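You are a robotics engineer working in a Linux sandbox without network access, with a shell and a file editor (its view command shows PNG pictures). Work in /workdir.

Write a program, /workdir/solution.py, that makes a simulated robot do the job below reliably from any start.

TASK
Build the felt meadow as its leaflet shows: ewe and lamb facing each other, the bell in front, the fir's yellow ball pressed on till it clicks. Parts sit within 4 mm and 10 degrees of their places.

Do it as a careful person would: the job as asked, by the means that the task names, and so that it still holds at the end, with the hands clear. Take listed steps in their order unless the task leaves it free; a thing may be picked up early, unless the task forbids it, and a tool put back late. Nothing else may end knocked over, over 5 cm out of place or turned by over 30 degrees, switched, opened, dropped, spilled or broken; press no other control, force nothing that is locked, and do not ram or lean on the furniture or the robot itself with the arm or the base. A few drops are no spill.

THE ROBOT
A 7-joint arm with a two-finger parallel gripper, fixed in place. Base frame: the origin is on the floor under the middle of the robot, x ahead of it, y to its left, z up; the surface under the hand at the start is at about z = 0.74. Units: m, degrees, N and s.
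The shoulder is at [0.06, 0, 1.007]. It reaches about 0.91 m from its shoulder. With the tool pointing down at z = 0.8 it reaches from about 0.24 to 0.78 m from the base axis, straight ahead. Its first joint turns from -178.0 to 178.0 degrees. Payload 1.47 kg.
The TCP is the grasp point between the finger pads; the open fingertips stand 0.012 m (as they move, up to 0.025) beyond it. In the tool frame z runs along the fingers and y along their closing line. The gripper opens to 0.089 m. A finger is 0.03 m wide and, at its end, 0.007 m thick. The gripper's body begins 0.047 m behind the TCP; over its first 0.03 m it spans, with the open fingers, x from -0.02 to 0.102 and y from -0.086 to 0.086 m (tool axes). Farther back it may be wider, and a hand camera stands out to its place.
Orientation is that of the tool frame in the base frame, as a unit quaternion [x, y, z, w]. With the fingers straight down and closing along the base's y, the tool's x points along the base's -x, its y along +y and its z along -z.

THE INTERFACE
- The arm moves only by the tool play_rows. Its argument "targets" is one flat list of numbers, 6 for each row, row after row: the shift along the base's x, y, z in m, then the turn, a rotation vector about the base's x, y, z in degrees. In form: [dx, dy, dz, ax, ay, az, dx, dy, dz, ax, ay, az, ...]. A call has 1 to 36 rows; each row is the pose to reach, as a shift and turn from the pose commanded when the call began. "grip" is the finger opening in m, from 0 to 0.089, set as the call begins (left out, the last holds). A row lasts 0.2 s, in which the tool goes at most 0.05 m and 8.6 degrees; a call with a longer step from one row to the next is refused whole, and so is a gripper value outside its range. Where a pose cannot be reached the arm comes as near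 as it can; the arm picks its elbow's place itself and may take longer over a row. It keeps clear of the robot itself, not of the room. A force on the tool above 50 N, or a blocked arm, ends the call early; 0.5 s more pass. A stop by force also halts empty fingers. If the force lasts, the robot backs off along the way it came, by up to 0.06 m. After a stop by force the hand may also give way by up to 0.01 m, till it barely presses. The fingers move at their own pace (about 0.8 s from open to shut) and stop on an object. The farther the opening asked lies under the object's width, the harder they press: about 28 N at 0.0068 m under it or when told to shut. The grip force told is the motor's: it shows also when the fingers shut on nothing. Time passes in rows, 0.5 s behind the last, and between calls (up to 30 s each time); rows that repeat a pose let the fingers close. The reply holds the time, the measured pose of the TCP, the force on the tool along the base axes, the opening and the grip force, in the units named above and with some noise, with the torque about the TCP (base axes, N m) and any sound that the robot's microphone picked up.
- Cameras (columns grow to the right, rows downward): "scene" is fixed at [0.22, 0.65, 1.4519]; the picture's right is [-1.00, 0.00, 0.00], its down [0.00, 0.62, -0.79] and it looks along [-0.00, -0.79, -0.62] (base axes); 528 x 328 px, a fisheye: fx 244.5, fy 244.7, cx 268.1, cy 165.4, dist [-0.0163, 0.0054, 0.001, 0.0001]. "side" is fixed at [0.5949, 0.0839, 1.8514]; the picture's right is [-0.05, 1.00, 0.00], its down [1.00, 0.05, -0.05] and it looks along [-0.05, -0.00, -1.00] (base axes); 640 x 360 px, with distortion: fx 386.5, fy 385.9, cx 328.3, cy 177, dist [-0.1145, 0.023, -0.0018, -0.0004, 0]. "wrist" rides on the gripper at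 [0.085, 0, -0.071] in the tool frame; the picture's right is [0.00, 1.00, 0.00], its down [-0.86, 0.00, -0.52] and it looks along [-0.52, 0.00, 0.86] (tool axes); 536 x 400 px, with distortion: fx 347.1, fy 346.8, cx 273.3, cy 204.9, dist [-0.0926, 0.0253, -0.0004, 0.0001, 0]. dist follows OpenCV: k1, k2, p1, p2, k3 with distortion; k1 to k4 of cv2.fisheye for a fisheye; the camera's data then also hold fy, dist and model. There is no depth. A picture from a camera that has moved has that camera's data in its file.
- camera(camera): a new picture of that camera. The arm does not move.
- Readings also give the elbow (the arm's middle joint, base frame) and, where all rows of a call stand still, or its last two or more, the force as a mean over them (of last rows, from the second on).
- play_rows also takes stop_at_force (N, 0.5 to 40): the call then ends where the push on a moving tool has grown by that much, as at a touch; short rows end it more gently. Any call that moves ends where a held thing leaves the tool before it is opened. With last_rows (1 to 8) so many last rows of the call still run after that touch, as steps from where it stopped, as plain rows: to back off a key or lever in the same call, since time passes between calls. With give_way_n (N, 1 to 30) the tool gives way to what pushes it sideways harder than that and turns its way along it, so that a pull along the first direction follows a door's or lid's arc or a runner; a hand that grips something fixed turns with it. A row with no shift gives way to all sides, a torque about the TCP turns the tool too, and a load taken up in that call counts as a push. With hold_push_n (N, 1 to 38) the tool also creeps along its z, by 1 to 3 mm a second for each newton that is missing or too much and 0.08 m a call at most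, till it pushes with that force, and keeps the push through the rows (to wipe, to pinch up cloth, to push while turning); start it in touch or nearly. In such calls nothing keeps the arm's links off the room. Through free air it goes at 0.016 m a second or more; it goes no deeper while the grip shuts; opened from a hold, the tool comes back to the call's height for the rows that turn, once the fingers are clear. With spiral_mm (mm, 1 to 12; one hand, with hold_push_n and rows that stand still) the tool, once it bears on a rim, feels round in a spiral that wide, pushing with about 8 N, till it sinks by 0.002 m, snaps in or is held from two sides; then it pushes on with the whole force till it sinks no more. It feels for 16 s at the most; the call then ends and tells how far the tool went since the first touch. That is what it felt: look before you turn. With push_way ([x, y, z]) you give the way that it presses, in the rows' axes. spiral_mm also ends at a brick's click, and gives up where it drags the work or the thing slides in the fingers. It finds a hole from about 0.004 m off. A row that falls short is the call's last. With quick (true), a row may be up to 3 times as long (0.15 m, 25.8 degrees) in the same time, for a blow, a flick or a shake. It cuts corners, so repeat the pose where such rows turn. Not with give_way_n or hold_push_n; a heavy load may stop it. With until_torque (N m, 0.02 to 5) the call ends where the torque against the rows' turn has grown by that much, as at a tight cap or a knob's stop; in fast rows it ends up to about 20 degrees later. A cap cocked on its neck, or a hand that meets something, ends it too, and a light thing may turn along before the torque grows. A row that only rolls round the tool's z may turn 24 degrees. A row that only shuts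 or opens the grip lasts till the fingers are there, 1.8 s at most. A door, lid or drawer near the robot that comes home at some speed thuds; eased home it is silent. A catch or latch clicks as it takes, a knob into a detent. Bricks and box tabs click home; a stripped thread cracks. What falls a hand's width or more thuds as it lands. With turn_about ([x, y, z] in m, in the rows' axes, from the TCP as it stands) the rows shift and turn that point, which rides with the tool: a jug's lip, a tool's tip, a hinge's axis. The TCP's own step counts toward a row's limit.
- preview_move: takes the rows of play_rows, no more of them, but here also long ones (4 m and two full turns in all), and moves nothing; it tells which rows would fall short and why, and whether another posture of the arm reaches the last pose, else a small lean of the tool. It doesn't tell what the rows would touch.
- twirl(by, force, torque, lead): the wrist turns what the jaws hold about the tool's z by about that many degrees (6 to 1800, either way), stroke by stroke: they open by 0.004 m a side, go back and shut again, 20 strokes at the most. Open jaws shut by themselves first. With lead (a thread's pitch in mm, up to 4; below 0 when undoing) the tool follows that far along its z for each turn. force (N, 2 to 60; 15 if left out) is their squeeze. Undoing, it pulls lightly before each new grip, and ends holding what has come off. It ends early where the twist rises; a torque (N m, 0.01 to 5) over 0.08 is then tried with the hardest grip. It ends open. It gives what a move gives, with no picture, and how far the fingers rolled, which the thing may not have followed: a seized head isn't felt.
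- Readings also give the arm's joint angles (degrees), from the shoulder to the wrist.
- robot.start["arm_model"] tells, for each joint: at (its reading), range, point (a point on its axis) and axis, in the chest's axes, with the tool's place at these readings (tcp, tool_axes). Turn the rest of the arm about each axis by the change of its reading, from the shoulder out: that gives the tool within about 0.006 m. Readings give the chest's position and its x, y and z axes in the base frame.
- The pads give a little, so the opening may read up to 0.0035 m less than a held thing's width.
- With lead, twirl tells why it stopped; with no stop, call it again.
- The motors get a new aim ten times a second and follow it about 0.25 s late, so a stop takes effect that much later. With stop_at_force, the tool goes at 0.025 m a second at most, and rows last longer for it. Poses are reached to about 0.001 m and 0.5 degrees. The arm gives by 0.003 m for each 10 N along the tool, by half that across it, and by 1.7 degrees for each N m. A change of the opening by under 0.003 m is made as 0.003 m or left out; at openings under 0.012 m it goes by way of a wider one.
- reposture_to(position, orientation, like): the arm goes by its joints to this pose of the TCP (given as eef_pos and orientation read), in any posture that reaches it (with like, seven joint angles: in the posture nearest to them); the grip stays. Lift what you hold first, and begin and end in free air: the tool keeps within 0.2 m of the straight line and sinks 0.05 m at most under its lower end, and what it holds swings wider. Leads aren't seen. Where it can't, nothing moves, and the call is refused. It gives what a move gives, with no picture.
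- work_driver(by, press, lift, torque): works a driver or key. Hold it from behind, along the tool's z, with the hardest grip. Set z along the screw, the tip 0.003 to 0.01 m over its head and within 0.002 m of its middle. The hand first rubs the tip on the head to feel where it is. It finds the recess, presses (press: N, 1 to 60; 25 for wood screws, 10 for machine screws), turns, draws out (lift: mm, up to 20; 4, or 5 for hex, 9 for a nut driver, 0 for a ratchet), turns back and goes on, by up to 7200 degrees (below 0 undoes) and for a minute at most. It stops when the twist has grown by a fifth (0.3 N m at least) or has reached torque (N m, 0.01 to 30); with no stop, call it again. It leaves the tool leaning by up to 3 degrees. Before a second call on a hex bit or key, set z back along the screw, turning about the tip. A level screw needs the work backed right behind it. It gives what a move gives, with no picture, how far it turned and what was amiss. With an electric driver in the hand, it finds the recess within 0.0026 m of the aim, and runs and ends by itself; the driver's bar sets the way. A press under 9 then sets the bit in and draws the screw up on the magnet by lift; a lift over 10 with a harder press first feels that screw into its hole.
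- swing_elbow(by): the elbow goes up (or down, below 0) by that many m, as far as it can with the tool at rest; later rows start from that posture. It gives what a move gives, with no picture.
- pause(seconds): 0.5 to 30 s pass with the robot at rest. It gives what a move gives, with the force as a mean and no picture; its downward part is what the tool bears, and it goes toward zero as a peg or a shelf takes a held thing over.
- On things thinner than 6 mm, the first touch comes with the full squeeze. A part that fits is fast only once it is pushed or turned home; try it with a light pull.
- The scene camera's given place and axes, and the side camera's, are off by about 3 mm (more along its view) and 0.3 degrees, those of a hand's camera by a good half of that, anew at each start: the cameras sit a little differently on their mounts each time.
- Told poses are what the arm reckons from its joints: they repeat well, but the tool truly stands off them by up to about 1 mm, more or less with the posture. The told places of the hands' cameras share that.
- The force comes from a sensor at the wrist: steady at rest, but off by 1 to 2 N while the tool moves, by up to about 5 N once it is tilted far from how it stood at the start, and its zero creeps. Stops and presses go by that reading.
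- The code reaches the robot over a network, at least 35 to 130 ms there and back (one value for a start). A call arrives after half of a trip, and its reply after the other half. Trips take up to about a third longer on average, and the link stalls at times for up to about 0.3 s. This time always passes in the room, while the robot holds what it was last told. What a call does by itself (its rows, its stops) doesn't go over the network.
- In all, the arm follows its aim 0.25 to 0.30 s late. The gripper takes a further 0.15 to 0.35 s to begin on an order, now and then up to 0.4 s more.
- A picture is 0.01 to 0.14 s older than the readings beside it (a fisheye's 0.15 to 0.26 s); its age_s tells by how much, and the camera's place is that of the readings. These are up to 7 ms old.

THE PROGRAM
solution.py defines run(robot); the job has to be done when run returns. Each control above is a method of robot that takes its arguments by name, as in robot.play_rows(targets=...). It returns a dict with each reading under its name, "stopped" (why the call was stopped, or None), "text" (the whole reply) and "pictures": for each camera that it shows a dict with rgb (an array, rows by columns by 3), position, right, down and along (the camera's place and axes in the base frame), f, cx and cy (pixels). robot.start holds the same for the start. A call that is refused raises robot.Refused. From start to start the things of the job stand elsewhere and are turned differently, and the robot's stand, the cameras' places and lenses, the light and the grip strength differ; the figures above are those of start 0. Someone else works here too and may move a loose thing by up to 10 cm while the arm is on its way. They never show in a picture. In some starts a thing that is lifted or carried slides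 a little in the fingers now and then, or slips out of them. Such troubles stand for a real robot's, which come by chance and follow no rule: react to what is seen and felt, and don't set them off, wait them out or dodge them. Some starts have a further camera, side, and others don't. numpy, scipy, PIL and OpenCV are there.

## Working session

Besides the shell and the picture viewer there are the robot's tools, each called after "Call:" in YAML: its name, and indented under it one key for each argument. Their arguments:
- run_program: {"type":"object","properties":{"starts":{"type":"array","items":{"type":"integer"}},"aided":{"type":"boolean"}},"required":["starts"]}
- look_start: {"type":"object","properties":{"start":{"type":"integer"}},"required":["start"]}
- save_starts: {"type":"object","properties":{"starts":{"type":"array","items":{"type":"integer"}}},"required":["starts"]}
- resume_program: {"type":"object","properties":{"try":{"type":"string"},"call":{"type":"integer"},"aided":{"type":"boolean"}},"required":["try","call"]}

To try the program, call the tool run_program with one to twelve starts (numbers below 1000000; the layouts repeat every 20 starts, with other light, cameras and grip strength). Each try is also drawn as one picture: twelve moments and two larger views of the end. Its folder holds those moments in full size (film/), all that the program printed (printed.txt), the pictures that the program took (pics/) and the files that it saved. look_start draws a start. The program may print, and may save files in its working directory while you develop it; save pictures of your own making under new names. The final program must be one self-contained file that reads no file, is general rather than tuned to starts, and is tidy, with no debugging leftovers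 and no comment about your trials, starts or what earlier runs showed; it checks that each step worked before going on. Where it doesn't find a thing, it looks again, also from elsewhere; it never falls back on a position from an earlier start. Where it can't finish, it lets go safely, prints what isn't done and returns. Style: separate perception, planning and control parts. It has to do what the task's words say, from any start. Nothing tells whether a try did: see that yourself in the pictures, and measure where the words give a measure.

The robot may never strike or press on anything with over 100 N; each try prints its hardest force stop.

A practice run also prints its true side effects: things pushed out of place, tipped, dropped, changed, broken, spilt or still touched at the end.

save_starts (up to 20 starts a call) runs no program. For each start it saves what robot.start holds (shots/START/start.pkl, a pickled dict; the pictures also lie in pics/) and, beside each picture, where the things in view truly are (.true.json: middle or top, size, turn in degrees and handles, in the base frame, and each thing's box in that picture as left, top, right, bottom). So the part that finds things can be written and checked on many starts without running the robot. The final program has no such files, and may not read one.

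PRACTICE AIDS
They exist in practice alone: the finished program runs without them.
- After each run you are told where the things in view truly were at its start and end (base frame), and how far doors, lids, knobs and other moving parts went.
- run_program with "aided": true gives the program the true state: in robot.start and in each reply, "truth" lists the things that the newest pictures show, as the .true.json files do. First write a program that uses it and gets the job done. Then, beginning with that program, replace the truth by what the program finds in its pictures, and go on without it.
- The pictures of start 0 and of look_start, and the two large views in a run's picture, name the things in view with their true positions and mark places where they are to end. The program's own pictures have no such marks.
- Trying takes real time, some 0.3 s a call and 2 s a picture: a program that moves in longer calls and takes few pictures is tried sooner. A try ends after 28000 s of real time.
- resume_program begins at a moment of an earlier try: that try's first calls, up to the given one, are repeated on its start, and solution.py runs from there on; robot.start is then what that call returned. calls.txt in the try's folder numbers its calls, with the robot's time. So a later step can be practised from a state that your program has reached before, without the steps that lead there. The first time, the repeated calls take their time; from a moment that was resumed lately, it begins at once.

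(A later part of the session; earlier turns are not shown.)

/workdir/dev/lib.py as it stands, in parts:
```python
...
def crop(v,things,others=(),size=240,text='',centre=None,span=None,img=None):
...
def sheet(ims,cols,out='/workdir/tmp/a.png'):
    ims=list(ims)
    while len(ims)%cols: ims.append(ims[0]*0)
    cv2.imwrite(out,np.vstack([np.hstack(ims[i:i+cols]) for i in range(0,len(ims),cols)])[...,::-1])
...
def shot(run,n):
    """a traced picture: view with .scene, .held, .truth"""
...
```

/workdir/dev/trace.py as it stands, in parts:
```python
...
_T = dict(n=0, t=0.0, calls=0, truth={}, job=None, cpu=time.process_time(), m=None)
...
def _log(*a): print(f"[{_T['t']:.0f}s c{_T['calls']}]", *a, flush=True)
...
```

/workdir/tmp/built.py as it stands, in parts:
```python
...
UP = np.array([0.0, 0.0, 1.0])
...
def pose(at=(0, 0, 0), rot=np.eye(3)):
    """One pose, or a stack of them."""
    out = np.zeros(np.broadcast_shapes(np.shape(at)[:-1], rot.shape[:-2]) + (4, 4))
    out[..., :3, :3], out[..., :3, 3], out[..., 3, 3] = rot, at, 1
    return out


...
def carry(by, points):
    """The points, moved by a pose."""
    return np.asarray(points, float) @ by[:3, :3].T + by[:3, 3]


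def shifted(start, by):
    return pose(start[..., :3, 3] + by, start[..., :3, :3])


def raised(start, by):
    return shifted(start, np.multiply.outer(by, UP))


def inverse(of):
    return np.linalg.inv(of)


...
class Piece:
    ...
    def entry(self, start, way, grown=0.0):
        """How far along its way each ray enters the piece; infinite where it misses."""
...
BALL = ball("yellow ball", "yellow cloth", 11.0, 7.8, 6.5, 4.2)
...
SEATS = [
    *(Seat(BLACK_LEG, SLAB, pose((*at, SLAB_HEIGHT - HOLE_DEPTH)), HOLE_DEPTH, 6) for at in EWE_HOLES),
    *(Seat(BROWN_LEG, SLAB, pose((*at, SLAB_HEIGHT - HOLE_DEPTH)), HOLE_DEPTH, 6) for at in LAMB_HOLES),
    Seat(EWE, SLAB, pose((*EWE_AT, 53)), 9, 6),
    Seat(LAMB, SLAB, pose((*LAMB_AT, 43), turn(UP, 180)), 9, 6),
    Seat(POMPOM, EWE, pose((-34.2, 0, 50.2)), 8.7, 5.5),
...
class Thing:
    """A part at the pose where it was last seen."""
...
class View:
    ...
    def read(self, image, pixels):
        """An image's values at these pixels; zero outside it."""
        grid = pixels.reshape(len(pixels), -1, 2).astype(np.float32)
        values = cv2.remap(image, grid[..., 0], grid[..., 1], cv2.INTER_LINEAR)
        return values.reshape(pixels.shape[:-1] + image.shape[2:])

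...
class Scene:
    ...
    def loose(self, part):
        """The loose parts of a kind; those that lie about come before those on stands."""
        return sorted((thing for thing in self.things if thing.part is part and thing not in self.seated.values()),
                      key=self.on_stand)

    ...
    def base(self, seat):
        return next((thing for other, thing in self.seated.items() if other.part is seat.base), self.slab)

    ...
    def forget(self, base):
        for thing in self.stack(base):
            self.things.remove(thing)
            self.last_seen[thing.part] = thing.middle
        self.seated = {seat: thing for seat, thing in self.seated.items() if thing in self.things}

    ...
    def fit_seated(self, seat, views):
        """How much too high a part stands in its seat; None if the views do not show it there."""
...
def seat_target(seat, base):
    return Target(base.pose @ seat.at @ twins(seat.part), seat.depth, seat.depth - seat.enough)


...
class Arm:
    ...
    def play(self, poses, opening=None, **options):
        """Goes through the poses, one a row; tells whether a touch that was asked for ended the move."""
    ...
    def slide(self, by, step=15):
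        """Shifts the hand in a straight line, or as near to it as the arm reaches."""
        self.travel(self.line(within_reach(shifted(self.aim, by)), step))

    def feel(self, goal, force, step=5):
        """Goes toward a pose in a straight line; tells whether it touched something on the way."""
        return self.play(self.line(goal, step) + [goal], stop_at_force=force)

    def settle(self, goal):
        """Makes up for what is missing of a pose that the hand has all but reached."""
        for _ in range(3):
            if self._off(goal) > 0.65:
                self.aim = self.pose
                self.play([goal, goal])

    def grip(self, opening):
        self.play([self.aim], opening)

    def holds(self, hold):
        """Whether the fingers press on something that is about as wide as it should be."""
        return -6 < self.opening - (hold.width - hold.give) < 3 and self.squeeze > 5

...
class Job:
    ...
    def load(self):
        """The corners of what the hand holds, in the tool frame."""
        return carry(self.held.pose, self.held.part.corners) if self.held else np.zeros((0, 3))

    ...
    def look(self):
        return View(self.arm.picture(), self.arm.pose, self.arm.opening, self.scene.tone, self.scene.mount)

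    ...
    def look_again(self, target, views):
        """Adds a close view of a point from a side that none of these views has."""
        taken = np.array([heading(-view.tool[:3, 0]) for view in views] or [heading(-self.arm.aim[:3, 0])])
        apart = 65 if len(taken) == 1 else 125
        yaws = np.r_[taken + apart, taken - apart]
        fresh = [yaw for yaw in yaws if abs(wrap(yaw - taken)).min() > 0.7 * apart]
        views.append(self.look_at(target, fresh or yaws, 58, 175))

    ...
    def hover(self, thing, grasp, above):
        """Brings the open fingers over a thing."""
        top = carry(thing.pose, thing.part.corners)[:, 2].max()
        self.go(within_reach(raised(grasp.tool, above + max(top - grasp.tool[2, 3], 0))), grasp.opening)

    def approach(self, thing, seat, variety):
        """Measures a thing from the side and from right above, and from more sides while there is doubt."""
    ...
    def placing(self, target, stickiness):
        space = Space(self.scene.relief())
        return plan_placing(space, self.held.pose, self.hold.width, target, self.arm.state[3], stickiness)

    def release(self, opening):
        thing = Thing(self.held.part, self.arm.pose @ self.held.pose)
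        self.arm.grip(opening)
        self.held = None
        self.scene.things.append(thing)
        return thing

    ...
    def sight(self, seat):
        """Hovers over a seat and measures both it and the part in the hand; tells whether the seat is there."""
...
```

```bash
cd /workdir && cat dev/trace.py dev/resume.py tmp/e1.py; cat dev/lg.sh; ls runs | tail -40; diff -r tmp/src_022 src | head -150
```

```text
# ---- development tracing (not part of the final program)
import sys, pickle, time, traceback, zlib
np.set_printoptions(precision=1, suppress=True, linewidth=200)
_T = dict(n=0, t=0.0, calls=0, truth={}, job=None, cpu=time.process_time(), m=None)
_CAP = 1600
_ONLY = None
if _ONLY:
    _miss0 = Job.missing
    Job.missing = lambda self: [s for s in _miss0(self) if SEATS.index(s) in _ONLY]
    Job.review = lambda self: None
class _Cap(BaseException): pass
def _log(*a): print(f"[{_T['t']:.0f}s c{_T['calls']}]", *a, flush=True)
def _truth(r):
    t = r.get('truth')
    if t: _T['truth'] = t if isinstance(t, list) else t.get('things', [])
_read0 = Arm._read
def _read(self, reply):
    _read0(self, reply); _T['t'] = reply['time']; _T['reply'] = {k: v for k, v in reply.items() if k not in ('pictures', 'truth')}
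    if 'heard' in reply.get('text', ''): _log('   HEARD', reply['text'].partition('heard')[2][:60].split('\n')[0])
    if reply.get('stopped') and 'as much as' not in reply['stopped']: _log('   STOP', reply['stopped'][:90], self.pose[:3, 3], self.force, [f.name for f in traceback.extract_stack()[-9:-2] if f.name[0] not in '_g'])
    if _T['t'] > _CAP: raise _Cap()
Arm._read = _read
_play0 = Arm.play
def _play(self, poses, *a, **k):
    _T['calls'] += (len(poses) + 35) // 36
    return _play0(self, poses, *a, **k)
Arm.play = _play
def _picture(self):
    r = self.robot.camera(camera='wrist'); _T['calls'] += 1; _T['n'] += 1; _truth(r); j = _T['job']; sc = j.scene
    p = dict(r['pictures']['wrist']); p['jpg'] = cv2.imencode('.png', p.pop('rgb'))[1]
    pickle.dump(dict(picture=p, state=_T['reply'], truth=_T['truth'], tone=sc.tone, mount=sc.mount, where=[f.name for f in traceback.extract_stack()[-7:-1]],
                     things=[(t.part.name, t.pose) for t in sc.others()], seated={SEATS.index(s): sc.others().index(t) for s, t in sc.seated.items()},
                     held=j.held and (j.held.part.name, j.held.pose, j.held.part.holds.index(j.hold))), open(f"v{_T['n']:03d}.pkl", 'wb'))
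    return r['pictures']['wrist']
Arm.picture = _picture
def _wrap(cls, name, show):
    f = getattr(cls, name); static = isinstance(cls.__dict__[name], staticmethod)
    def g(self, *a, **k):
        pre = [x.pose.copy() if isinstance(x, Thing) else self.base(x).pose.copy() if isinstance(x, Seat) and cls is Scene else None for x in a]
        out = f(*a, **k) if static else f(self, *a, **k); s = show(self, a, out, pre)
        if s: _log(s)
        return out
    setattr(cls, name, g)
_match0 = match
def match(thing, views, others):
    m = _match0(thing, views, others); _T.setdefault('ms', []).append((thing, m)); del _T['ms'][:-3]; return m
_m = lambda m: f"m{m.seen:.2f}/{m.fill:.2f}/{m.edge:.2f}"
def _d(a, b, part, R=np.eye(3), at=None):
    at = part.middle if at is None else at
    return f"d{(carry(b, at) - carry(a, at)) @ R} r{swing(a, b) @ R}"
_N = {'black leg':BLACK_LEG,'brown leg':BROWN_LEG,'ewe body':EWE,'lamb body':LAMB,'ewe head':EWE_HEAD,'lamb head':LAMB_HEAD,'bell collar':COLLAR,'tail pompom':POMPOM,'felt top ball':BALL,'largest fir tier':TIERS[0],'large fir tier':TIERS[1],'small fir tier':TIERS[2],'smallest fir tier':TIERS[3],'fir trunk':TRUNK}
def _vs(thing, tool=np.eye(4)):
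    c = carry(thing.pose, (thing.part.corners.min(0) + thing.part.corners.max(0)) / 2)
    T = [t for t in _T['truth'] if _N.get(t['name']) is thing.part]
    if not T: return ''
    t = min(T, key=lambda t: np.linalg.norm(np.array(t['centre']) * 1000 - c))
    return f"TRUE{(np.array(t['centre']) * 1000 - c) @ tool[:3, :3]} tilt{t.get('tilt')}" + ('' if thing.part.round else f" yaw{wrap(t['yaw'] - heading(thing.pose[:3, 0])):.0f}")
def _seated(s, a, o, p):
    goal = s.base(a[0]).pose @ a[0].at; t, m = max(_T['ms'], key=lambda pair: pair[1].score - 0.01 * gap(pair[0].pose, goal))
    return f"  v{_T['n']} seated {a[0].part.name} {'NONE' if o is None else 'ok'} {_d(goal, t.pose, t.part)} {_m(m)} {_vs(Thing(a[0].part, goal))}"
_wrap(Scene, 'take_stock', lambda s, a, o, p: 'stock ' + '; '.join(f"{t.part.name[:7]} {carry(inverse(s.board.pose), t.middle)[:2].round().astype(int)} t{t.tilt:.0f}" for t in s.things if not s.on_stand(t)) + f" | on stands {sum(s.on_stand(t) for t in s.things)} mount {s.mount[:3,3]}")
_wrap(Scene, 'update', lambda s, a, o, p: f"  v{_T['n']} update {a[0].part.name} {o} d{a[0].middle - carry(p[0], a[0].part.middle)} tilt{a[0].tilt:.0f} " + ' '.join(_m(_match0(a[0], [v], s.others(a[0]))) for v in a[1][-2:]) + ' ' + _vs(a[0]))
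_wrap(Scene, 'fit_held', lambda s, a, o, p: f"  v{_T['n']} held {_d(p[0], o.pose, a[0].part, a[2].tool[:3,:3], a[1].at)} {_m(_match0(o, [a[2]], []))} {_vs(o, a[2].tool)}")
_wrap(Scene, 'fit_base', lambda s, a, o, p: f"  v{_T['n']} base {'' if o else 'NONE'} {_d(p[0], _T['ms'][-1][0].pose, a[0].base, at=np.add(a[0].at[:3,3], UP*a[0].depth))} {_m(_T['ms'][-1][1])}")
_wrap(Scene, 'fit_seated', _seated)
_wrap(Job, 'take', lambda s, a, o, p: f"TAKE {a[0].part.name} h{a[0].part.holds.index(a[1].hold)} at{carry(a[1].held, a[1].hold.at)} ang{np.array(hand_angles(a[1].tool))} w{s.arm.opening:.1f} gf{s.arm.squeeze}")
_wrap(Job, 'park', lambda s, a, o, p: "PARKED")
_wrap(Job, 'survey', lambda s, a, o, p: "SURVEYED")
_wrap(Job, 'review', lambda s, a, o, p: f"REVIEWED {[x.part.name for x in s.missing()]}")
_wrap(Job, 'press', lambda s, a, o, p: f"  PRESSED {a[0].part.name} click {s.arm.clicked}")
_wrap(Arm, 'holds', lambda s, a, o, p: '' if o else f"  NOHOLD w{s.opening:.1f} gf{s.squeeze} for {a[0].width}")
_feel0 = Arm.feel
def _feel(self, goal, force, step=5):
    o = _feel0(self, goal, force, step)
    if o: _T.setdefault('touch', []).append(round(float(self.pose[2, 3] - goal[2, 3]), 1))
    return o
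Arm.feel = _feel
_ins0 = Job.insert
def _ins(self, seat, placing):
    _T['touch'] = []; o = _ins0(self, seat, placing)
    _log(f"  insert {o} short{placing.short:.1f} T{_T['touch']} ang{np.array(hand_angles(self.arm.pose))} F{self.arm.force}"); return o
Job.insert = _ins
_init0 = Job.__init__
def _init(self, robot): _T['job'] = self; _init0(self, robot)
Job.__init__ = _init
_tr0 = Trouble.__init__
def _tr(self, *a): _tr0(self, *a); _log('   raise', str(a[0])[:70], [f.name for f in traceback.extract_stack()[-7:-1] if f.name[0] != '_' and f.name != 'g'])
Trouble.__init__ = _tr
_run0 = run
def run(robot):
    out = sys.stdout; sys.stdout = open('log.txt', 'w'); _truth(robot.start)
    try: _run0(robot)
    except _Cap: print('Stopped: CAP')
    except Exception: traceback.print_exc(file=sys.stdout)
    _log('END cpu', round(time.process_time() - _T['cpu'])); sys.stdout.flush(); sys.stdout = out
    print(''.join(l for l in open('log.txt') if l.startswith(('Trouble', 'Stopped', 'Not done', 'The meadow')) or 'Error' in l or 'END' in l)[-700:])
# resume.py RUN n codefile [cap]: solution.py that restores the scene of picture n and runs the code (job, arm, scene)
import sys,pickle,base64,glob,re
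run,n,code=sys.argv[1],int(sys.argv[2]),sys.argv[3]
r=pickle.load(open(f'/workdir/runs/{run}/v{n:03d}.pkl','rb')); 
import numpy as np
st=dict(tone=r['tone'].tolist(),mount=r['mount'].tolist(),things=[(a,b.tolist()) for a,b in r['things']],seated=r['seated'],held=r['held'] and (r['held'][0],r['held'][1].tolist(),r['held'][2]))
src=''.join(open(f).read() for f in sorted(glob.glob('/workdir/src/*.py')))+open('/workdir/dev/trace.py').read()
if len(sys.argv)>4: src=src.replace('_CAP = 1600',f'_CAP = {sys.argv[4]}')
body=open(code).read() if code!='-' else 'job.go_on()'
src+=f'''
_ST={st!r}
def _run0(robot):
    job=Job(robot); arm,scene=job.arm,job.scene; P={{p.name:p for p in [BOARD,SLAB]+[s.part for s in SEATS]}}
    T=[Thing(P[a],np.array(b)) for a,b in _ST['things']]; scene.tone,scene.mount=np.array(_ST['tone']),np.array(_ST['mount'])
    scene.things=[t for t in T if t.part not in (BOARD,SLAB)]; scene.lay_out(*[t for t in T if t.part in (BOARD,SLAB)]); scene.seated={{SEATS[i]:T[k] for i,k in _ST['seated'].items()}}
    job.done=set(scene.seated)
    if _ST['held']: job.held=Thing(P[_ST['held'][0]],np.array(_ST['held'][1])); job.hold=job.held.part.holds[_ST['held'][2]]
    exec({body!r},globals(),locals()|dict(job=job,arm=arm,scene=scene)) if 0 else exec({body!r},globals()|dict(job=job,arm=arm,scene=scene,robot=robot))
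'''
open('/workdir/solution.py','w').write(src)
m=re.search(rf'c(\d+)\]\s+v{n} ',open(f'/workdir/runs/{run}/log.txt').read()); print('picture call',m and m[1])
seat=SEATS[19]; job.sight(seat); placing=job.placing(seat_target(seat,scene.base(seat)),10)
axis=scene.base(seat).pose[:3,2]; entry=shifted(placing.goal@inverse(job.held.pose),axis*seat.depth)
arm.feel(shifted(entry,axis*15),5); arm.feel(shifted(entry,axis*4),4); arm.settle(shifted(entry,axis*4)); idle=arm.force
def rec(): 
    d=arm.pose[:3,3]-entry[:3,3]; f=arm.force-idle; return f"{-d@axis:.1f}:{f[2]:.1f} w{arm.opening:.1f}/{arm.squeeze} xy{(d@entry[:3,:3])[:2]}"+('CLICK' if arm.clicked else '')
arm.play([shifted(entry,axis*1)]*3); _log(rec())
job.look(); arm.grip(21.3); _log('loose',rec()); job.look()
for k in (0,1,2,3,4,6,8,9): 
    arm.play([shifted(entry,-axis*k)]*3); _log(rec())
    if k in (2,4,9): job.look()
scene.seated[seat]=job.release(placing.opening); job.look(); arm.slide(UP*20); V=[]
for k in range(2): job.look_again(scene.seated[seat].middle,V); scene.fit_seated(seat,V)
#!/bin/bash
# lg.sh run from-pattern lines
sed -n "/$2/,\$p" /workdir/runs/$1/log.txt | head -${3:-40} | sed -e 's/ \+/ /g' -e 's/\[ /[/g' -e 's/ \]/]/g' -e 's/touches(above end)/T/' | cut -c1-${4:-150}
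016_start3
016_start4
016_start6
016_start8
018_start3
018_start9
019_start3
019_start9
020_start11
020_start16
020_start2
020_start29
020_start4
020_start69
021_start13
022_start0
022_start1
022_start10
022_start13
022_start14
022_start15
022_start17
022_start18
022_start3
022_start5
022_start7
022_start8
023_start0
023_start1
023_start10
023_start14
023_start15
023_start17
023_start18
023_start2
023_start3
023_start8
024_start18
025_start18
026_start18
diff -r tmp/src_022/10_parts.py src/10_parts.py
10,11c10,11
< def oval(size, at, power=(2.0, 2.0), taper=0.0, steps=16, floor=0.0):
<     """Points on a superellipsoid, cut off flat at the floor."""
---
> def oval(size, at, power=(2.0, 2.0), taper=0.0, steps=16):
>     """Points on a superellipsoid, cut off flat at the part's underside."""
19c19
<     return np.maximum(points * size + at, [-np.inf, -np.inf, floor])
---
>     return np.maximum(points * size + at, [-np.inf, -np.inf, 0])
85c85
<     squeeze: float = None       # soft parts are held at this much under their width, others firmly
---
>     give: float = 0.0           # how much a soft part flattens between the pads
98c98
<         self.corners = np.maximum(np.vstack([piece.corners for piece in self.pieces]), [-np.inf, -np.inf, 0])
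---
>         self.corners = np.vstack([piece.corners for piece in self.pieces])
162c162
<     return Part(name, [Piece(lathe(profile, steps=40), "fir"), hole(4.3, 20), hole(4.3, 0, faces=-1)],
---
>     return Part(name, [Piece(lathe(profile, steps=40), "fir"), hole(4.1, 20), hole(4.1, 0, faces=-1)],
166,169c166,171
< def ball(name, colour, radius, level):
<     """A felt ball, which flattens where it stands on its hole."""
<     return Part(name, [Piece(oval((radius,) * 3, (0, 0, level), steps=28, floor=-radius), colour)],
<                 [Hold((0, 0, level), 2 * radius, (level - 1.5, 3), squeeze=5.5)], round=True)
---
> def ball(name, colour, radius, level, flat, bore):
>     """A felt ball, which is flat round the hole that it stands on."""
>     arc = np.radians(np.linspace(-32, 90, 12))
>     profile = [(flat, 0), *zip(radius * np.cos(arc), level + radius * np.sin(arc))]
>     return Part(name, [Piece(lathe(profile), colour), hole(bore, 0, faces=-1)],
>                 [Hold((0, 0, level), 2 * radius, (level - 1.5, 3.5, 1.5), give=7.0)], round=True)
199,202c201,205
< POMPOM = ball("tail pompom", "white", 9.0, 6.0)
< BALL = ball("yellow ball", "yellow cloth", 11.0, 7.3)
< TIERS = [tier("largest tier", 29, 14.8, 57.2), tier("large tier", 24.5, 13.1, 48.4),
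<          tier("small tier", 20, 11.1, 38.8), tier("smallest tier", 15.5, 8.9, 30.4)]
---
> POMPOM = ball("tail pompom", "white", 9.1, 6.3, 5.0, 2.8)
> BALL = ball("yellow ball", "yellow cloth", 11.0, 7.8, 6.5, 4.2)
> BALLS = (POMPOM, BALL)
> TIERS = [tier("largest tier", 29.35, 14.8, 57.2), tier("large tier", 24.85, 13.1, 48.4),
>          tier("small tier", 20.35, 11.1, 38.8), tier("smallest tier", 15.75, 8.9, 30.4)]
216a220
> CRADLE = (-73, -110, 21)        # the underside of a ball that lies on a hole of the rack
240,241c244,245
<     *(Seat(part, TRUNK, pose((0, 0, z)), 127 - z, 22) for part, z in zip(TIERS, (36.5, 56.5, 76.5, 96.5))),
<     Seat(BALL, TRUNK, pose((0, 0, 117)), 10, 3),
---
>     *(Seat(part, TRUNK, pose((0, 0, z)), 127 - z, 10) for part, z in zip(TIERS, (36.5, 56.5, 76.5, 96.5))),
>     Seat(BALL, TRUNK, pose((0, 0, 116.6)), 10.4, 3),
282c286
<     leaflet = np.where(abs(x) < 260, np.clip((y - 190) / 0.6, 0, 290), 0)
---
>     leaflet = np.where(abs(x) < 260, np.clip((y - 194) / 0.6, 0, 290), 0)
diff -r tmp/src_022/20_vision.py src/20_vision.py
388,389c388
<         dots = np.maximum(self.part.dots, [-np.inf, -np.inf, 0])
<         points = np.float32(dots - self.part.middle) @ np.float32(rots).transpose(0, 2, 1)
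---
>         points = np.float32(self.part.dots - self.part.middle) @ np.float32(rots).transpose(0, 2, 1)
440,444c439,461
< def standing(thing, views, others, relief):
<     """The fit of a thing as standing upright on what is under it."""
<     thing = stood_up(thing)
<     thing.pose[2, 3] = relief.height(thing.pose[:3, 3])
<     return refine(thing, views, others, (5, 5, 0.3, 0.05, 0.05, 0.01 if thing.part.round else 10))
---
> def hovering(thing, relief):
>     """How far a thing is above what lies under it."""
>     points = carry(thing.pose, thing.part.dots)
>     return (points[:, 2] - relief.height(points)).min()
> 
> 
> def resting(thing, views, others, relief):
>     """The fit of a thing as resting on what is under it; one that is all but upright stands upright."""
>     tips = 0.05 if thing.tilt < 6 else 2
>     thing = stood_up(thing) if thing.tilt < 6 else thing
>     ray = thing.middle - views[-1].at
>     thing = Thing(thing.part, shifted(thing.pose, ray * -hovering(thing, relief) / ray[2]))
>     return refine(thing, views, others, (5, 5, 0.1, tips, tips, 0.01 if thing.part.round and tips < 1 else 5))
> 
> 
> def settled(thing, rating, views, others, relief):
>     """Pictures tell distance poorly, so a fit that rests on something is preferred to a slightly better one."""
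>     if abs(hovering(thing, relief)) < 8:
>         rested = resting(thing, views, others, relief)
>         rested_rating = match(rested, views, others)
>         if rested_rating.score > 0.9 * rating.score:
>             return rested, rested_rating
>     return thing, rating
459,466c476,482
< def hole_way(ball, views, others):
<     """The way that a ball's hole faces, if a view shows it as a dark spot; else None."""
<     ways = stances(ball.part, 600)[:, :, 2]
<     across = unit(np.cross(ways, (0.31, 0.57, 0.76)))
<     around = [np.cos(k) * across + np.sin(k) * np.cross(ways, across) for k in np.arange(8) * np.pi / 4]
<     spots = np.array([[unit(ways + size * side) for side in around] for size in (0.15, 0.62)])
<     points = ball.middle + ball.part.holds[0].width / 2 * spots
<     darkness = np.zeros(len(ways))
---
> def rolled(ball, views, others):
>     """The ball turned so that its hole lies on a dark spot in the views; None if they show no such spot."""
>     centre, bore = np.array(ball.part.holds[0].at), ball.part.pieces[1].radius
>     turns = ball.pose @ pose(centre, stances(ball.part, 1200))
>     poses = np.vstack([turns @ pose(UP * off - centre) for off in (-0.8, 0, 0.8, 1.6)])
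>     rings = lathe([(0.3 * bore, 0), (1.6 * bore, 0)], steps=8) @ poses[:, :3, :3].transpose(0, 2, 1) + poses[:, None, :3, 3]
>     darkness = np.zeros(len(poses))
468,471c484,488
<         inner, outer = view.read(view.tones[..., 0], view.pixels(points))
<         seen = (ways @ unit(view.at - ball.middle) > 0.55) & unhidden(view, points[0, 0], in_the_way(view, ball, others))
<         darkness += seen * (np.sort(outer, axis=0)[1] - inner.mean(0))
<     return ways[darkness.argmax()] if darkness.max() > 0.2 else None
---
>         inner, outer = np.split(view.read(view.tones[..., 0], view.pixels(rings)), 2, axis=1)
>         seen = poses[:, :3, 2] @ unit(ball.middle - view.at) > 0.25
>         seen &= unhidden(view, poses[:, :3, 3], in_the_way(view, ball, others))
>         darkness += seen * np.maximum(outer.min(1) - inner.mean(1), 0)
>     return Thing(ball.part, poses[darkness.argmax()]) if darkness.max() > 0.07 else None
477,482c494,498
<     ball = refine(start, views, others, (5, 5, 2.5, 0.01, 0.01, 0.01), (6, 4, 3, 2.5, 2))
<     rating, way = match(ball, views, others), hole_way(ball, views, others)
<     if way is not None:
<         axis = unit(np.cross(way, UP) + (1e-6, 0, 0))
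<         return Thing(part, nudged(ball.pose, np.r_[0, 0, 0, axis * angle_between(way, -UP)], ball.middle)), rating
<     return (standing(ball, views, others, relief) if len(views) == 1 else ball), rating
---
>     ball = refine(stood_up(start), views, others, (5, 5, 2.5, 0.01, 0.01, 0.01), (6, 4, 3, 2.5, 2))
>     tipped = rolled(ball, views, others)
>     if tipped:
>         ball = refine(tipped, views, others, (2, 2, 2, 8, 8, 8), (3, 2.5, 2))
>     return settled(ball, match(ball, views, others), views, others, relief)
487c503
<     if part in (POMPOM, BALL):
---
>     if part in BALLS:
502,504c518
<     if thing.tilt < 6 and abs(thing.pose[2, 3] - relief.height(thing.pose[:3, 3])) < 3:
<         thing = standing(thing, views, others, relief)
<     return thing, rating
---
>     return settled(thing, rating, views, others, relief)
diff -r tmp/src_022/25_scene.py src/25_scene.py
52c52
<         return thing.tilt < 8 and not self.on_stand(thing) and thing.pose[2, 3] > self.ground.height(thing.pose[:3, 3]) + 1.7
---
>         return thing.tilt < 8 and not self.on_stand(thing) and hovering(thing, self.ground) > 1.7
```

```bash
cd /workdir && for r in 022_start0 022_start3 022_start14 022_start15 022_start17 022_start18; do echo == $r; grep -n "yellow ball" runs/$r/log.txt | head -4 | cut -c1-170; done; grep -h -A12 '"felt top ball"' shots/0/pics/*.true.json shots/1/pics/*.true.json 2>/dev/null | tr -d ' \n' | cut -c1-600; ls shots/0 shots/0/*| head -20; cat tmp/s5.py; cat dev/lib.py
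```

```text
== 022_start0
147:[858s c507]   v89 update yellow ball True d[ 0.2  0.8 -0.8] tilt0 m1.00/0.96/0.99 TRUE[-0.1  0.2 -0.1] tilt0
148:[860s c509]   v90 update yellow ball True d[ 0.1 -0.3  0.7] tilt3 m1.00/0.96/0.98 m1.00/0.95/0.95 TRUE[-0.1  0.4 -0.8] tilt0
149:[873s c518] TAKE yellow ball h0 at[ 0.   0.  19.1] ang[44.1 -2.7  0.2] w18.5 gf5.0
153:[888s c528]   v92 seated yellow ball NONE d[ 1.8 -3.1  7.3] r[ 1.3  0.8 -0. ] m1.00/0.99/0.87 
== 022_start3
131:[691s c451]   v80 update yellow ball True d[ 0.  -1.  -0.6] tilt0 m1.00/0.96/0.98 
132:[693s c453]   v81 update yellow ball True d[-0.   0.  -0.2] tilt5 m1.00/0.97/0.98 m1.00/0.97/0.97 
133:[704s c461] TAKE yellow ball h0 at[-4.   0.  19.1] ang[-20.6  -2.2   0.8] w17.8 gf3.8
137:[727s c477]   v83 seated yellow ball NONE d[-0.5  0.1  2.6] r[-0.  -0.2  0. ] m1.00/0.01/0.06 
== 022_start14
139:[740s c493]   v83 update yellow ball True d[-0.2 -0.1 -1.8] tilt0 m1.00/0.96/0.96 
140:[742s c495]   v84 update yellow ball True d[ 0.1 -0.   0.3] tilt5 m1.00/0.96/0.96 m1.00/0.97/0.94 
141:[753s c504] TAKE yellow ball h0 at[-0.   0.  19.1] ang[19.5 -2.5 -1. ] w18.7 gf5.5
145:[766s c513]   v86 seated yellow ball NONE d[ 0.5 -0.7  2.2] r[ 0.3  0.2 -0. ] m1.00/0.09/0.25 
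== 022_start15
135:[743s c484]   v83 update yellow ball True d[-0.   0.7 -1.8] tilt0 m1.00/0.97/0.96 
136:[745s c486]   v84 update yellow ball True d[ 0.3 -0.6  1.1] tilt2 m1.00/0.96/0.95 m1.00/0.96/0.93 
137:[755s c494] TAKE yellow ball h0 at[-4.   0.  19.1] ang[26.1 -8.2 -2.3] w18.9 gf3.8
141:[772s c505]   v86 seated yellow ball ok d[0.5 1.8 2.6] r[-0.7  0.2 -0. ] m1.00/0.99/0.90 
== 022_start17
182:Not done: smallest tier, yellow ball
== 022_start18
154:Not done: small tier, smallest tier, yellow ball
shots/0/start.pkl

shots/0:
pics
start.pkl

shots/0/pics:
000_scene.json
000_scene.png
000_scene.true.json
000_side.json
000_side.png
000_side.true.json
000_wrist.json
000_wrist.png
000_wrist.true.json
exec(open('/workdir/dev/lib.py').read())
run=sys.argv[1]; ims=[]
for n in map(int,sys.argv[2:]):
    v=shot(run,n); t=v.held or Thing(BALL,[t for t in v.scene.things if t.part is TRUNK][0].pose@SEATS[19].at)
    uv=v.pixels(carry(t.pose,t.part.corners)); span=(uv.max(0)-uv.min(0)).max()*2.6; sz=240
    m=(uv.max(0)+uv.min(0))/2; sc=sz/span; im=cv2.warpAffine(v.rgb,np.array([[-sc,0,sz/2+m[0]*sc],[0,-sc,sz/2+m[1]*sc]]),(sz,sz),flags=cv2.INTER_CUBIC)
    cv2.putText(im,f"v{n}",(2,12),0,.45,(255,255,0),1); ims.append(im)
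sheet(ims,min(6,len(ims)))
import pickle,glob,os,time,sys
_src=''.join(open(f).read() for f in sorted(glob.glob('/workdir/src/*.py')))
open('/workdir/tmp/built.py','w').write(_src); sys.path.insert(0,'/workdir/tmp')
exec(compile(_src,'/workdir/tmp/built.py','exec'))
np.set_printoptions(precision=2,suppress=True,linewidth=170)
def rd(f): return pickle.load(open(f,'rb'))
def toolpose(s): return pose(1000*np.array(s['eef_pos']),Rotation.from_quat(s['orientation']).as_matrix())
def load(f,tone=None,mount=CAMERA):
    r=rd(f); p=r['pictures']['wrist']; s=r['state']
    v=View(p,toolpose(s),1000*s['grip_width'],board_tone(p['rgb']) if tone is None else tone,mount); v.rgb=p['rgb']; v.tool=toolpose(s); v.name=os.path.basename(f)[:-4]; v.opening=1000*s['grip_width']; return v
PAL=dict(mat=(120,80,170),grass=(110,200,60),fir=(0,100,70),wood=(230,170,70),beige=(0,220,220),brown=(130,60,20),white=(255,255,255),dark=(60,60,60),red=(255,0,0),yellow=(255,255,0),cloth=(170,130,0),shade=(0,0,120))
def labels(v):
    im=sum(v._chances[n][...,None]/255*np.array(c) for n,c in PAL.items()); im[~v.clear]=im[~v.clear]*0.5+[100,0,60]; return im.astype(np.uint8)
def crop(v,things,others=(),size=240,text='',centre=None,span=None,img=None):
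    t=things[0]; uv=v.pixels(carry(t.pose,t.part.corners)); m=(uv.max(0)+uv.min(0))/2 if centre is None else centre; sc=size/(span or (uv.max(0)-uv.min(0)).max()*1.15+14)
    im=cv2.warpAffine(v.rgb if img is None else img,np.array([[-sc,0,size/2+m[0]*sc],[0,-sc,size/2+m[1]*sc]]),(size,size),flags=cv2.INTER_CUBIC)
    for t in things:
        for p,P,n in outline(v,t,in_the_way(v,t,others)):
            for q in v.pixels(P): 
                x,y=np.round(size/2-(q-m)*sc).astype(int)
                if 0<=x<size and 0<=y<size: im[y:y+2,x:x+2]=(0,255,255)
    for k,l in enumerate(text.split('\n')): cv2.putText(im,l,(2,12+13*k),0,0.42,(255,255,0),1)
    return im
def sheet(ims,cols,out='/workdir/tmp/a.png'):
    ims=list(ims)
    while len(ims)%cols: ims.append(ims[0]*0)
    cv2.imwrite(out,np.vstack([np.hstack(ims[i:i+cols]) for i in range(0,len(ims),cols)])[...,::-1])
NAMES={'meadow slab':SLAB,'black leg':BLACK_LEG,'brown leg':BROWN_LEG,'ewe body':EWE,'lamb body':LAMB,'ewe head':EWE_HEAD,'lamb head':LAMB_HEAD,'bell collar':COLLAR,'tail pompom':POMPOM,'felt top ball':BALL,'largest fir tier':TIERS[0],'large fir tier':TIERS[1],'small fir tier':TIERS[2],'smallest fir tier':TIERS[3],'fir trunk':TRUNK}
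SETS=(0,2,3,4,6,8,11,12,13,16,19)
def truth(i):
    T=rd(f'/workdir/data/{i}/things.pkl'); out={}
    for n,t in T.items():
        if n in NAMES:
            p=NAMES[n]; R=turn(UP,t['yaw']); c=(p.corners.min(0)+p.corners.max(0))/2; out[p]=Thing(p,pose(np.array(t['centre'])*1000-R@c,R)); out[p].true=t
    t=T['fir trunk']; RB=turn(UP,t['yaw']); o=np.array(t['centre'])*1000-RB@[230,-40,0]; o[2]=740; out[BOARD]=Thing(BOARD,pose(o,RB))
    return out
PARTS={p.name:p for p in [BOARD,*NAMES.values()]}
_M={}
def mount_of(run):
    if run not in _M:
        _M[run]=CAMERA; _M[run]=calibrate([shot(run,n) for n in range(1,5)])
    return _M[run]
def shot(run,n):
    """a traced picture: view with .scene, .held, .truth"""
    r=rd(f'/workdir/runs/{run}/v{n:03d}.pkl'); p=r['picture']; p['rgb']=cv2.imdecode(p['jpg'],1); s=r['state']
    if run<'021': r['mount']=mount_of(run)
    v=View(p,toolpose(s),1000*s['grip_width'],r['tone'] if r['tone'] is not None else board_tone(p['rgb']),r['mount']); v.rgb=p['rgb']; v.tool=toolpose(s); v.r=r
    sc=v.scene=Scene(); T=[Thing(PARTS[n],q) for n,q in r['things']]; sc.tone,sc.mount=r['tone'],r['mount']
    if T:
        sc.things=[t for t in T if t.part not in (BOARD,SLAB)]; sc.lay_out(*[t for t in T if t.part in (BOARD,SLAB)]); sc.seated={SEATS[i]:T[k] for i,k in r['seated'].items()}
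    v.held=r['held'] and Thing(PARTS[r['held'][0]],v.tool@r['held'][1]); v.hold=r['held'] and v.held.part.holds[r['held'][2]]
    v.truth=[t for t in r['truth'] if t['name'] in NAMES]
    return v
def full(v,things=None,text=''):
    im=v.rgb.copy(); T=(v.scene.things+([v.held] if v.held else [])) if things is None else things
    for t in T:
        for p,P,n in outline(v,t,in_the_way(v,t,v.scene.others())):
            for x,y in v.pixels(P).round().astype(int):
                if 0<=x<536 and 0<=y<400: im[y,x]=(0,255,255)
    cv2.putText(im,text,(4,16),0,0.55,(255,255,0),1); return im
```

```bash
cd /workdir && sed -n '490,508p' runs/022_start14/calls.txt | cut -c1-200; python - <<'E'
import json,glob
S=set()
for f in glob.glob('/workdir/shots/*/pics/*.true.json'):
    d=json.load(open(f)); T=d if isinstance(d,list) else d.get('things',[])
    for t in T:
        if t['name'] in('felt top ball','tail pompom','fir trunk'): S.add((t['name'],tuple(t['size'])))
for s in sorted(S): print(s)
E
```

```text
490 737.0 s play_rows
491 737.1 s camera
492 739.6 s play_rows
493 739.6 s camera
494 741.6 s play_rows
495 741.7 s camera
496 743.4 s play_rows
497 744.3 s play_rows
498 746.1 s play_rows
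499 747.1 s play_rows
500 748.1 s play_rows
501 749.1 s play_rows
502 750.5 s play_rows
503 751.6 s play_rows
504 753.0 s play_rows
505 755.3 s play_rows
506 755.4 s camera
507 757.3 s play_rows
508 758.7 s play_rows
('fir trunk', (0.018, 0.018, 0.127))
('tail pompom', (0.018, 0.018, 0.015))
```

```bash
cd /workdir && cat > tmp/e2.py <<'E'
seat=SEATS[19]; thing=scene.loose(BALL)[0]
grasp,parking=job.approach(thing,seat,0)
job.hover(thing,grasp,30); arm.feel(raised(grasp.tool,25),4); arm.feel(raised(grasp.tool,3),4); arm.settle(raised(grasp.tool,3)); arm.feel(grasp.tool,3,1.5)
job.look(); _log('AT GRASP v',_T['n'],grasp.opening,carry(grasp.held,grasp.hold.at))
for c in (22,21.5,21,20.5,20,19.5,19,18):
    arm.grip(c); a=(arm.opening,arm.squeeze); arm.play([arm.aim]*3); _log(c,a,arm.opening,arm.squeeze,_T['reply']['text'][-150:].replace('\n',' | ') if c==20 else '')
    job.look(); arm.grip(28); arm.play([arm.aim]*6)
E
python dev/resume.py 022_start14 84 tmp/e2.py 2000
```

```text
picture call 495
```

Call:
resume_program:
  try: "022_start14"
  call: 494

```text
start 14: the program ran to its end; ended at 807 s after 56 calls; force stops 0; side effects: none; picture: runs/027_start14/film.png
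truly, at the start (base frame, m): meadow slab middle [0.566, 0.241, 0.761], turned -45.0 degrees; black leg middle [0.346, 0.248, 0.779], turned -45.0 degrees; black leg middle [0.377, 0.217, 0.779], turned -45.0 degrees; black leg middle [0.408, 0.186, 0.779], turned -45.0 degrees; black leg middle [0.439, 0.155, 0.779], turned -45.0 degrees; ewe body middle [0.384, 0.535, 0.785], turned 134.0 degrees; ewe head middle [0.257, 0.419, 0.763], turned 134.0 degrees; bell collar middle [0.4, 0.386, 0.76], turned -35.0 degrees; tail pompom middle [0.352, 0.313, 0.757], turned -108.0 degrees; brown leg middle [0.48, 0.114, 0.774], turned -45.0 degrees; brown leg middle [0.511, 0.083, 0.774], turned -45.0 degrees; brown leg middle [0.542, 0.052, 0.774], turned -45.0 degrees; brown leg middle [0.573, 0.021, 0.774], turned -45.0 degrees; lamb body middle [0.688, -0.098, 0.775], turned 122.0 degrees; lamb head middle [0.237, 0.331, 0.761], turned 137.0 degrees; fir trunk middle [0.672, 0.021, 0.816], turned -45.0 degrees
truly, at the end (base frame, m): meadow slab middle [0.566, 0.241, 0.761], turned -45.0 degrees; black leg middle [0.49, 0.325, 0.785], turned -46.0 degrees; black leg middle [0.509, 0.344, 0.785], turned -46.0 degrees; black leg middle [0.523, 0.293, 0.785], turned -46.0 degrees; black leg middle [0.542, 0.312, 0.785], turned 4.0 degrees; ewe body middle [0.516, 0.319, 0.838], turned -45.0 degrees; ewe head middle [0.541, 0.293, 0.877], turned -44.0 degrees; bell collar middle [0.538, 0.297, 0.859], turned -44.0 degrees; tail pompom middle [0.492, 0.343, 0.86], turned -137.0 degrees; lamb body middle [0.564, 0.186, 0.818], turned 135.0 degrees; lamb head middle [0.541, 0.209, 0.844], turned 135.0 degrees; fir trunk middle [0.67, 0.187, 0.822], turned -31.0 degrees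; largest fir tier middle [0.669, 0.187, 0.805], turned -24.0 degrees; large fir tier middle [0.67, 0.186, 0.825], turned -101.0 degrees; small fir tier middle [0.67, 0.186, 0.845], turned -119.0 degrees; smallest fir tier middle [0.67, 0.187, 0.865], turned -100.0 degrees
[807s c56] END cpu 3
```

```bash
cd /workdir && cat runs/027_start14/log.txt | cut -c1-330; tail -n +494 runs/027_start14/calls.txt | head -24; python - <<'E'
exec(open('/workdir/dev/lib.py').read())
ims=[]
for n in range(4,13):
    v=shot('027_start14',n); t=v.scene.loose(BALL)[0]
    ims.append(crop(v,[t],size=300,text=f"v{n} w{v.opening:.1f}",span=130))
sheet(ims,5)
E
```

```text
[746s c3]   v1 update yellow ball False d[0.1 0.4 0. ] tilt0 m1.00/0.94/0.97 
[750s c6]   v2 update yellow ball False d[-0.  -0.3 -0. ] tilt0 m1.00/0.94/0.95 m1.00/0.95/0.94 
[755s c9]   v3 update yellow ball True d[-0.  -0.1 -0.1] tilt0 m1.00/0.96/0.93 m1.00/0.95/0.95 
[764s c16] AT GRASP v 4 38.0 [ 0.   0.  18.6]
[766s c18] 22 (22.1, 0.0) 22.1 0.0 
[772s c23] 21.5 (22.1, 0.1) 22.1 0.0 
[777s c28] 21 (21.3, 0.1) 21.3 0.1 
[782s c33] 20.5 (20.8, 0.6) 20.8 1.5 
[788s c38] 20 (20.299999999999997, 1.6) 20.299999999999997 1.3  a turn about the tool's z of: [160.0, -210.0] | chest position: [0.0001, 0.0001, 1.007] | chest axes: [[1.0, 0.0, 0.0], [0.0, 1.0, 0.0], [0.0, 0.0, 1.0]]
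[793s c43] 19.5 (20.0, 1.9) 20.0 2.3 
[799s c48] 19 (20.0, 2.4) 20.0 2.7 
[804s c53] 18 (19.2, 3.7) 19.2 3.2 
[807s c56] END cpu 3
494 741.6 s play_rows
495 744.8 s play_rows
496 746.4 s play_rows
497 746.4 s camera
498 748.1 s play_rows
499 749.5 s play_rows
500 749.5 s camera
501 753.7 s play_rows
502 755.3 s play_rows
503 755.4 s camera
504 757.4 s play_rows
505 758.8 s play_rows
506 759.8 s play_rows
507 761.6 s play_rows
508 762.5 s play_rows
509 763.9 s play_rows
510 764.0 s camera
511 765.2 s play_rows
512 766.4 s play_rows
513 766.4 s camera
514 767.6 s play_rows
515 769.4 s play_rows
516 770.6 s play_rows
517 771.8 s play_rows
```

View /workdir/tmp/a.png

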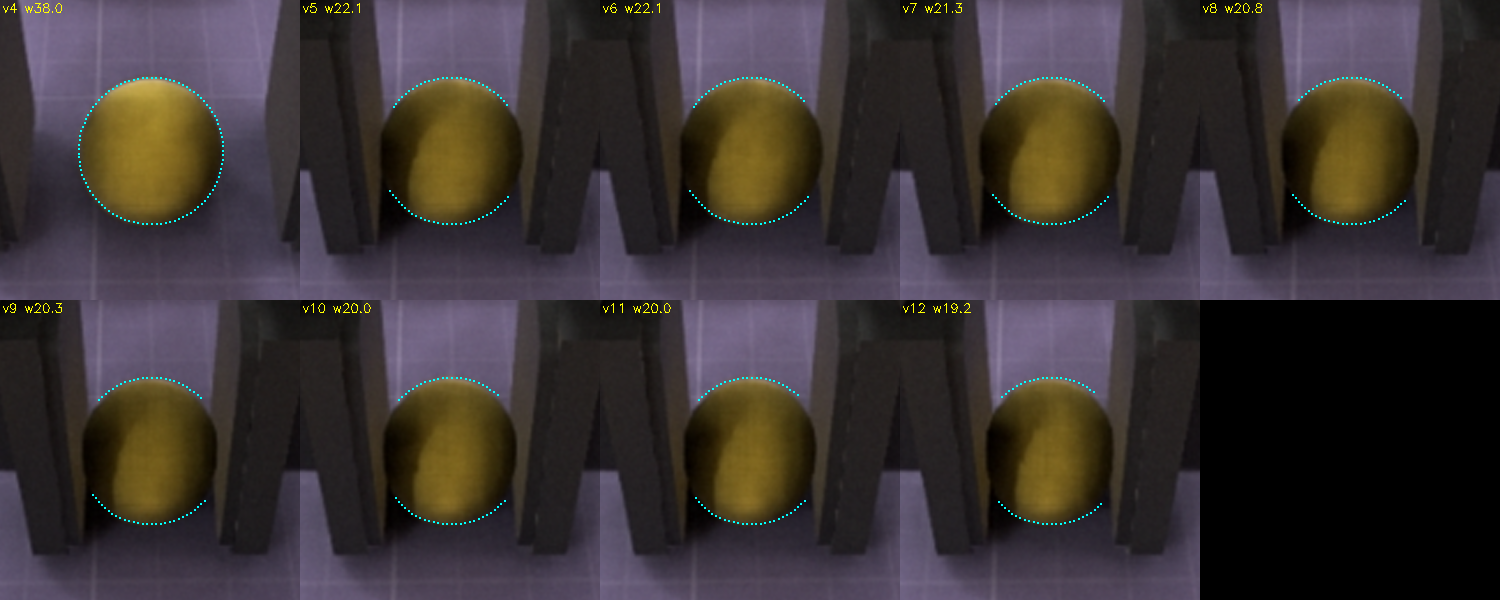

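```bash
cd /workdir && cat > tmp/e3.py <<'E'
C=20.5
seat=SEATS[19]; thing=scene.loose(BALL)[0]; hold=BALL.holds[0]
Arm.holds=lambda s,h: True
arm.grip(C); held=inverse(arm.pose)@thing.pose; held[1,3]-=carry(held,hold.at)[1]; scene.forget(thing); job.held,job.hold=Thing(BALL,held),hold
_log('grip',arm.opening,arm.squeeze); arm.slide(UP*18,6)
job.sight(seat); _log('grip',arm.opening,arm.squeeze); placing=job.placing(seat_target(seat,scene.base(seat)),10)
axis=scene.base(seat).pose[:3,2]; entry=shifted(placing.goal@inverse(job.held.pose),axis*seat.depth)
arm.feel(shifted(entry,axis*15),5); arm.feel(shifted(entry,axis*4),4); arm.settle(shifted(entry,axis*4)); arm.play([arm.aim]*3); idle=arm.force
def rec(): 
    d=arm.pose[:3,3]-entry[:3,3]; f=arm.force-idle; return f"{-d@axis:.1f}:{f[2]:.1f} w{arm.opening:.1f}/{arm.squeeze} xy{(d@entry[:3,:3])[:2]}"+('CLICK' if arm.clicked else '')
job.look()
for k in (0,1,2,3,4,5,6,8,9): 
    arm.play([shifted(entry,-axis*k)]*3); _log(rec())
    if k in (2,4,6,9): job.look()
scene.seated[seat]=job.release(placing.opening); job.look(); arm.slide(UP*20); V=[]
for k in range(2): job.look_again(scene.seated[seat].middle,V); scene.fit_seated(seat,V)
E
python dev/resume.py 027_start14 4 tmp/e3.py 2000
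```

```text
picture call None
```

Call:
resume_program:
  try: "027_start14"
  call: 509

```text
start 14: the program ran to its end; ended at 795 s after 29 calls; force stops 0; side effects: none; picture: runs/028_start14/film.png
truly, at the start (base frame, m): meadow slab middle [0.566, 0.241, 0.761], turned -45.0 degrees; black leg middle [0.346, 0.248, 0.779], turned -45.0 degrees; black leg middle [0.377, 0.217, 0.779], turned -45.0 degrees; black leg middle [0.408, 0.186, 0.779], turned -45.0 degrees; black leg middle [0.439, 0.155, 0.779], turned -45.0 degrees; ewe body middle [0.384, 0.535, 0.785], turned 134.0 degrees; ewe head middle [0.257, 0.419, 0.763], turned 134.0 degrees; bell collar middle [0.4, 0.386, 0.76], turned -35.0 degrees; tail pompom middle [0.352, 0.313, 0.757], turned -108.0 degrees; brown leg middle [0.48, 0.114, 0.774], turned -45.0 degrees; brown leg middle [0.511, 0.083, 0.774], turned -45.0 degrees; brown leg middle [0.542, 0.052, 0.774], turned -45.0 degrees; brown leg middle [0.573, 0.021, 0.774], turned -45.0 degrees; lamb body middle [0.688, -0.098, 0.775], turned 122.0 degrees; lamb head middle [0.237, 0.331, 0.761], turned 137.0 degrees; fir trunk middle [0.672, 0.021, 0.816], turned -45.0 degrees
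truly, at the end (base frame, m): meadow slab middle [0.566, 0.241, 0.761], turned -45.0 degrees; black leg middle [0.523, 0.293, 0.785], turned -46.0 degrees; black leg middle [0.542, 0.312, 0.785], turned 4.0 degrees; ewe body middle [0.516, 0.319, 0.838], turned -45.0 degrees; ewe head middle [0.541, 0.293, 0.877], turned -44.0 degrees; bell collar middle [0.538, 0.297, 0.859], turned -44.0 degrees; tail pompom middle [0.492, 0.343, 0.86], turned -137.0 degrees; brown leg middle [0.557, 0.207, 0.78], turned 11.0 degrees; brown leg middle [0.567, 0.168, 0.78], turned -32.0 degrees; brown leg middle [0.582, 0.182, 0.78], turned -34.0 degrees; lamb body middle [0.564, 0.186, 0.818], turned 135.0 degrees; lamb head middle [0.541, 0.209, 0.844], turned 135.0 degrees; largest fir tier middle [0.669, 0.187, 0.805], turned -24.0 degrees; large fir tier middle [0.67, 0.186, 0.825], turned -101.0 degrees; small fir tier middle [0.67, 0.186, 0.845], turned -119.0 degrees; smallest fir tier middle [0.67, 0.187, 0.865], turned -100.0 degrees
truly, parts that move: red buttons drawer slides from 0 (shut) to 129 (open) mm: 0 at the start, 0 to 0 on the way, 0 at the end; red beads drawer slides from 0 (shut) to 129 (open) mm: 0 at the start, 0 to 0 on the way, 0 at the end; red thread drawer slides from 0 (shut) to 129 (open) mm: 0 at the start, 0 to 0 on the way, 0 at the end
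[795s c29] END cpu 1
```

```bash
cd /workdir && cat runs/028_start14/log.txt | cut -c1-200; python tmp/s5.py 028_start14 1 2 3 4 5 6 7 8 9
```

```text
[765s c1] grip 20.299999999999997 1.3
[769s c4]   v1 held d[-0.3 -0.1  0.8] r[ 0.  -0.3  0. ] m0.90/0.81/0.89 
[769s c4]   v1 base  d[ 0.1 -1.1  0. ] r[0.5 0.  0. ] m0.19/0.98/0.96
[769s c4] grip 20.299999999999997 0.9
[775s c9] -0.6:0.1 w20.3/1.7 xy[ 0.2 -0.5]
[776s c10] 0.5:0.1 w20.3/1.6 xy[ 0.1 -0.2]
[778s c11] 1.4:0.2 w20.3/0.6 xy[ 0.  -0.4]
[779s c13] 2.6:0.1 w20.3/0.7 xy[ 0.1 -0.3]
[780s c14] 3.8:0.2 w20.3/1.8 xy[ 0.1 -0.2]
[781s c16] 4.6:0.1 w20.3/1.5 xy[-0.1 -0. ]
[782s c17] 5.7:0.2 w20.3/1.3 xy[ 0.  -0.2]
[784s c19] 7.9:0.1 w20.3/1.1 xy[-0.1 -0.3]
[785s c20] 8.6:0.3 w20.3/1.3 xy[-0.  -0.1]
[792s c27]   v8 seated yellow ball ok d[0.1 1.  1.4] r[-0.3  0.   0. ] m1.00/0.99/0.93 
[795s c29]   v9 seated yellow ball ok d[-0.8  0.3 -0.2] r[-0.1 -0.4 -0. ] m1.00/0.99/0.87 
[795s c29] END cpu 1
```

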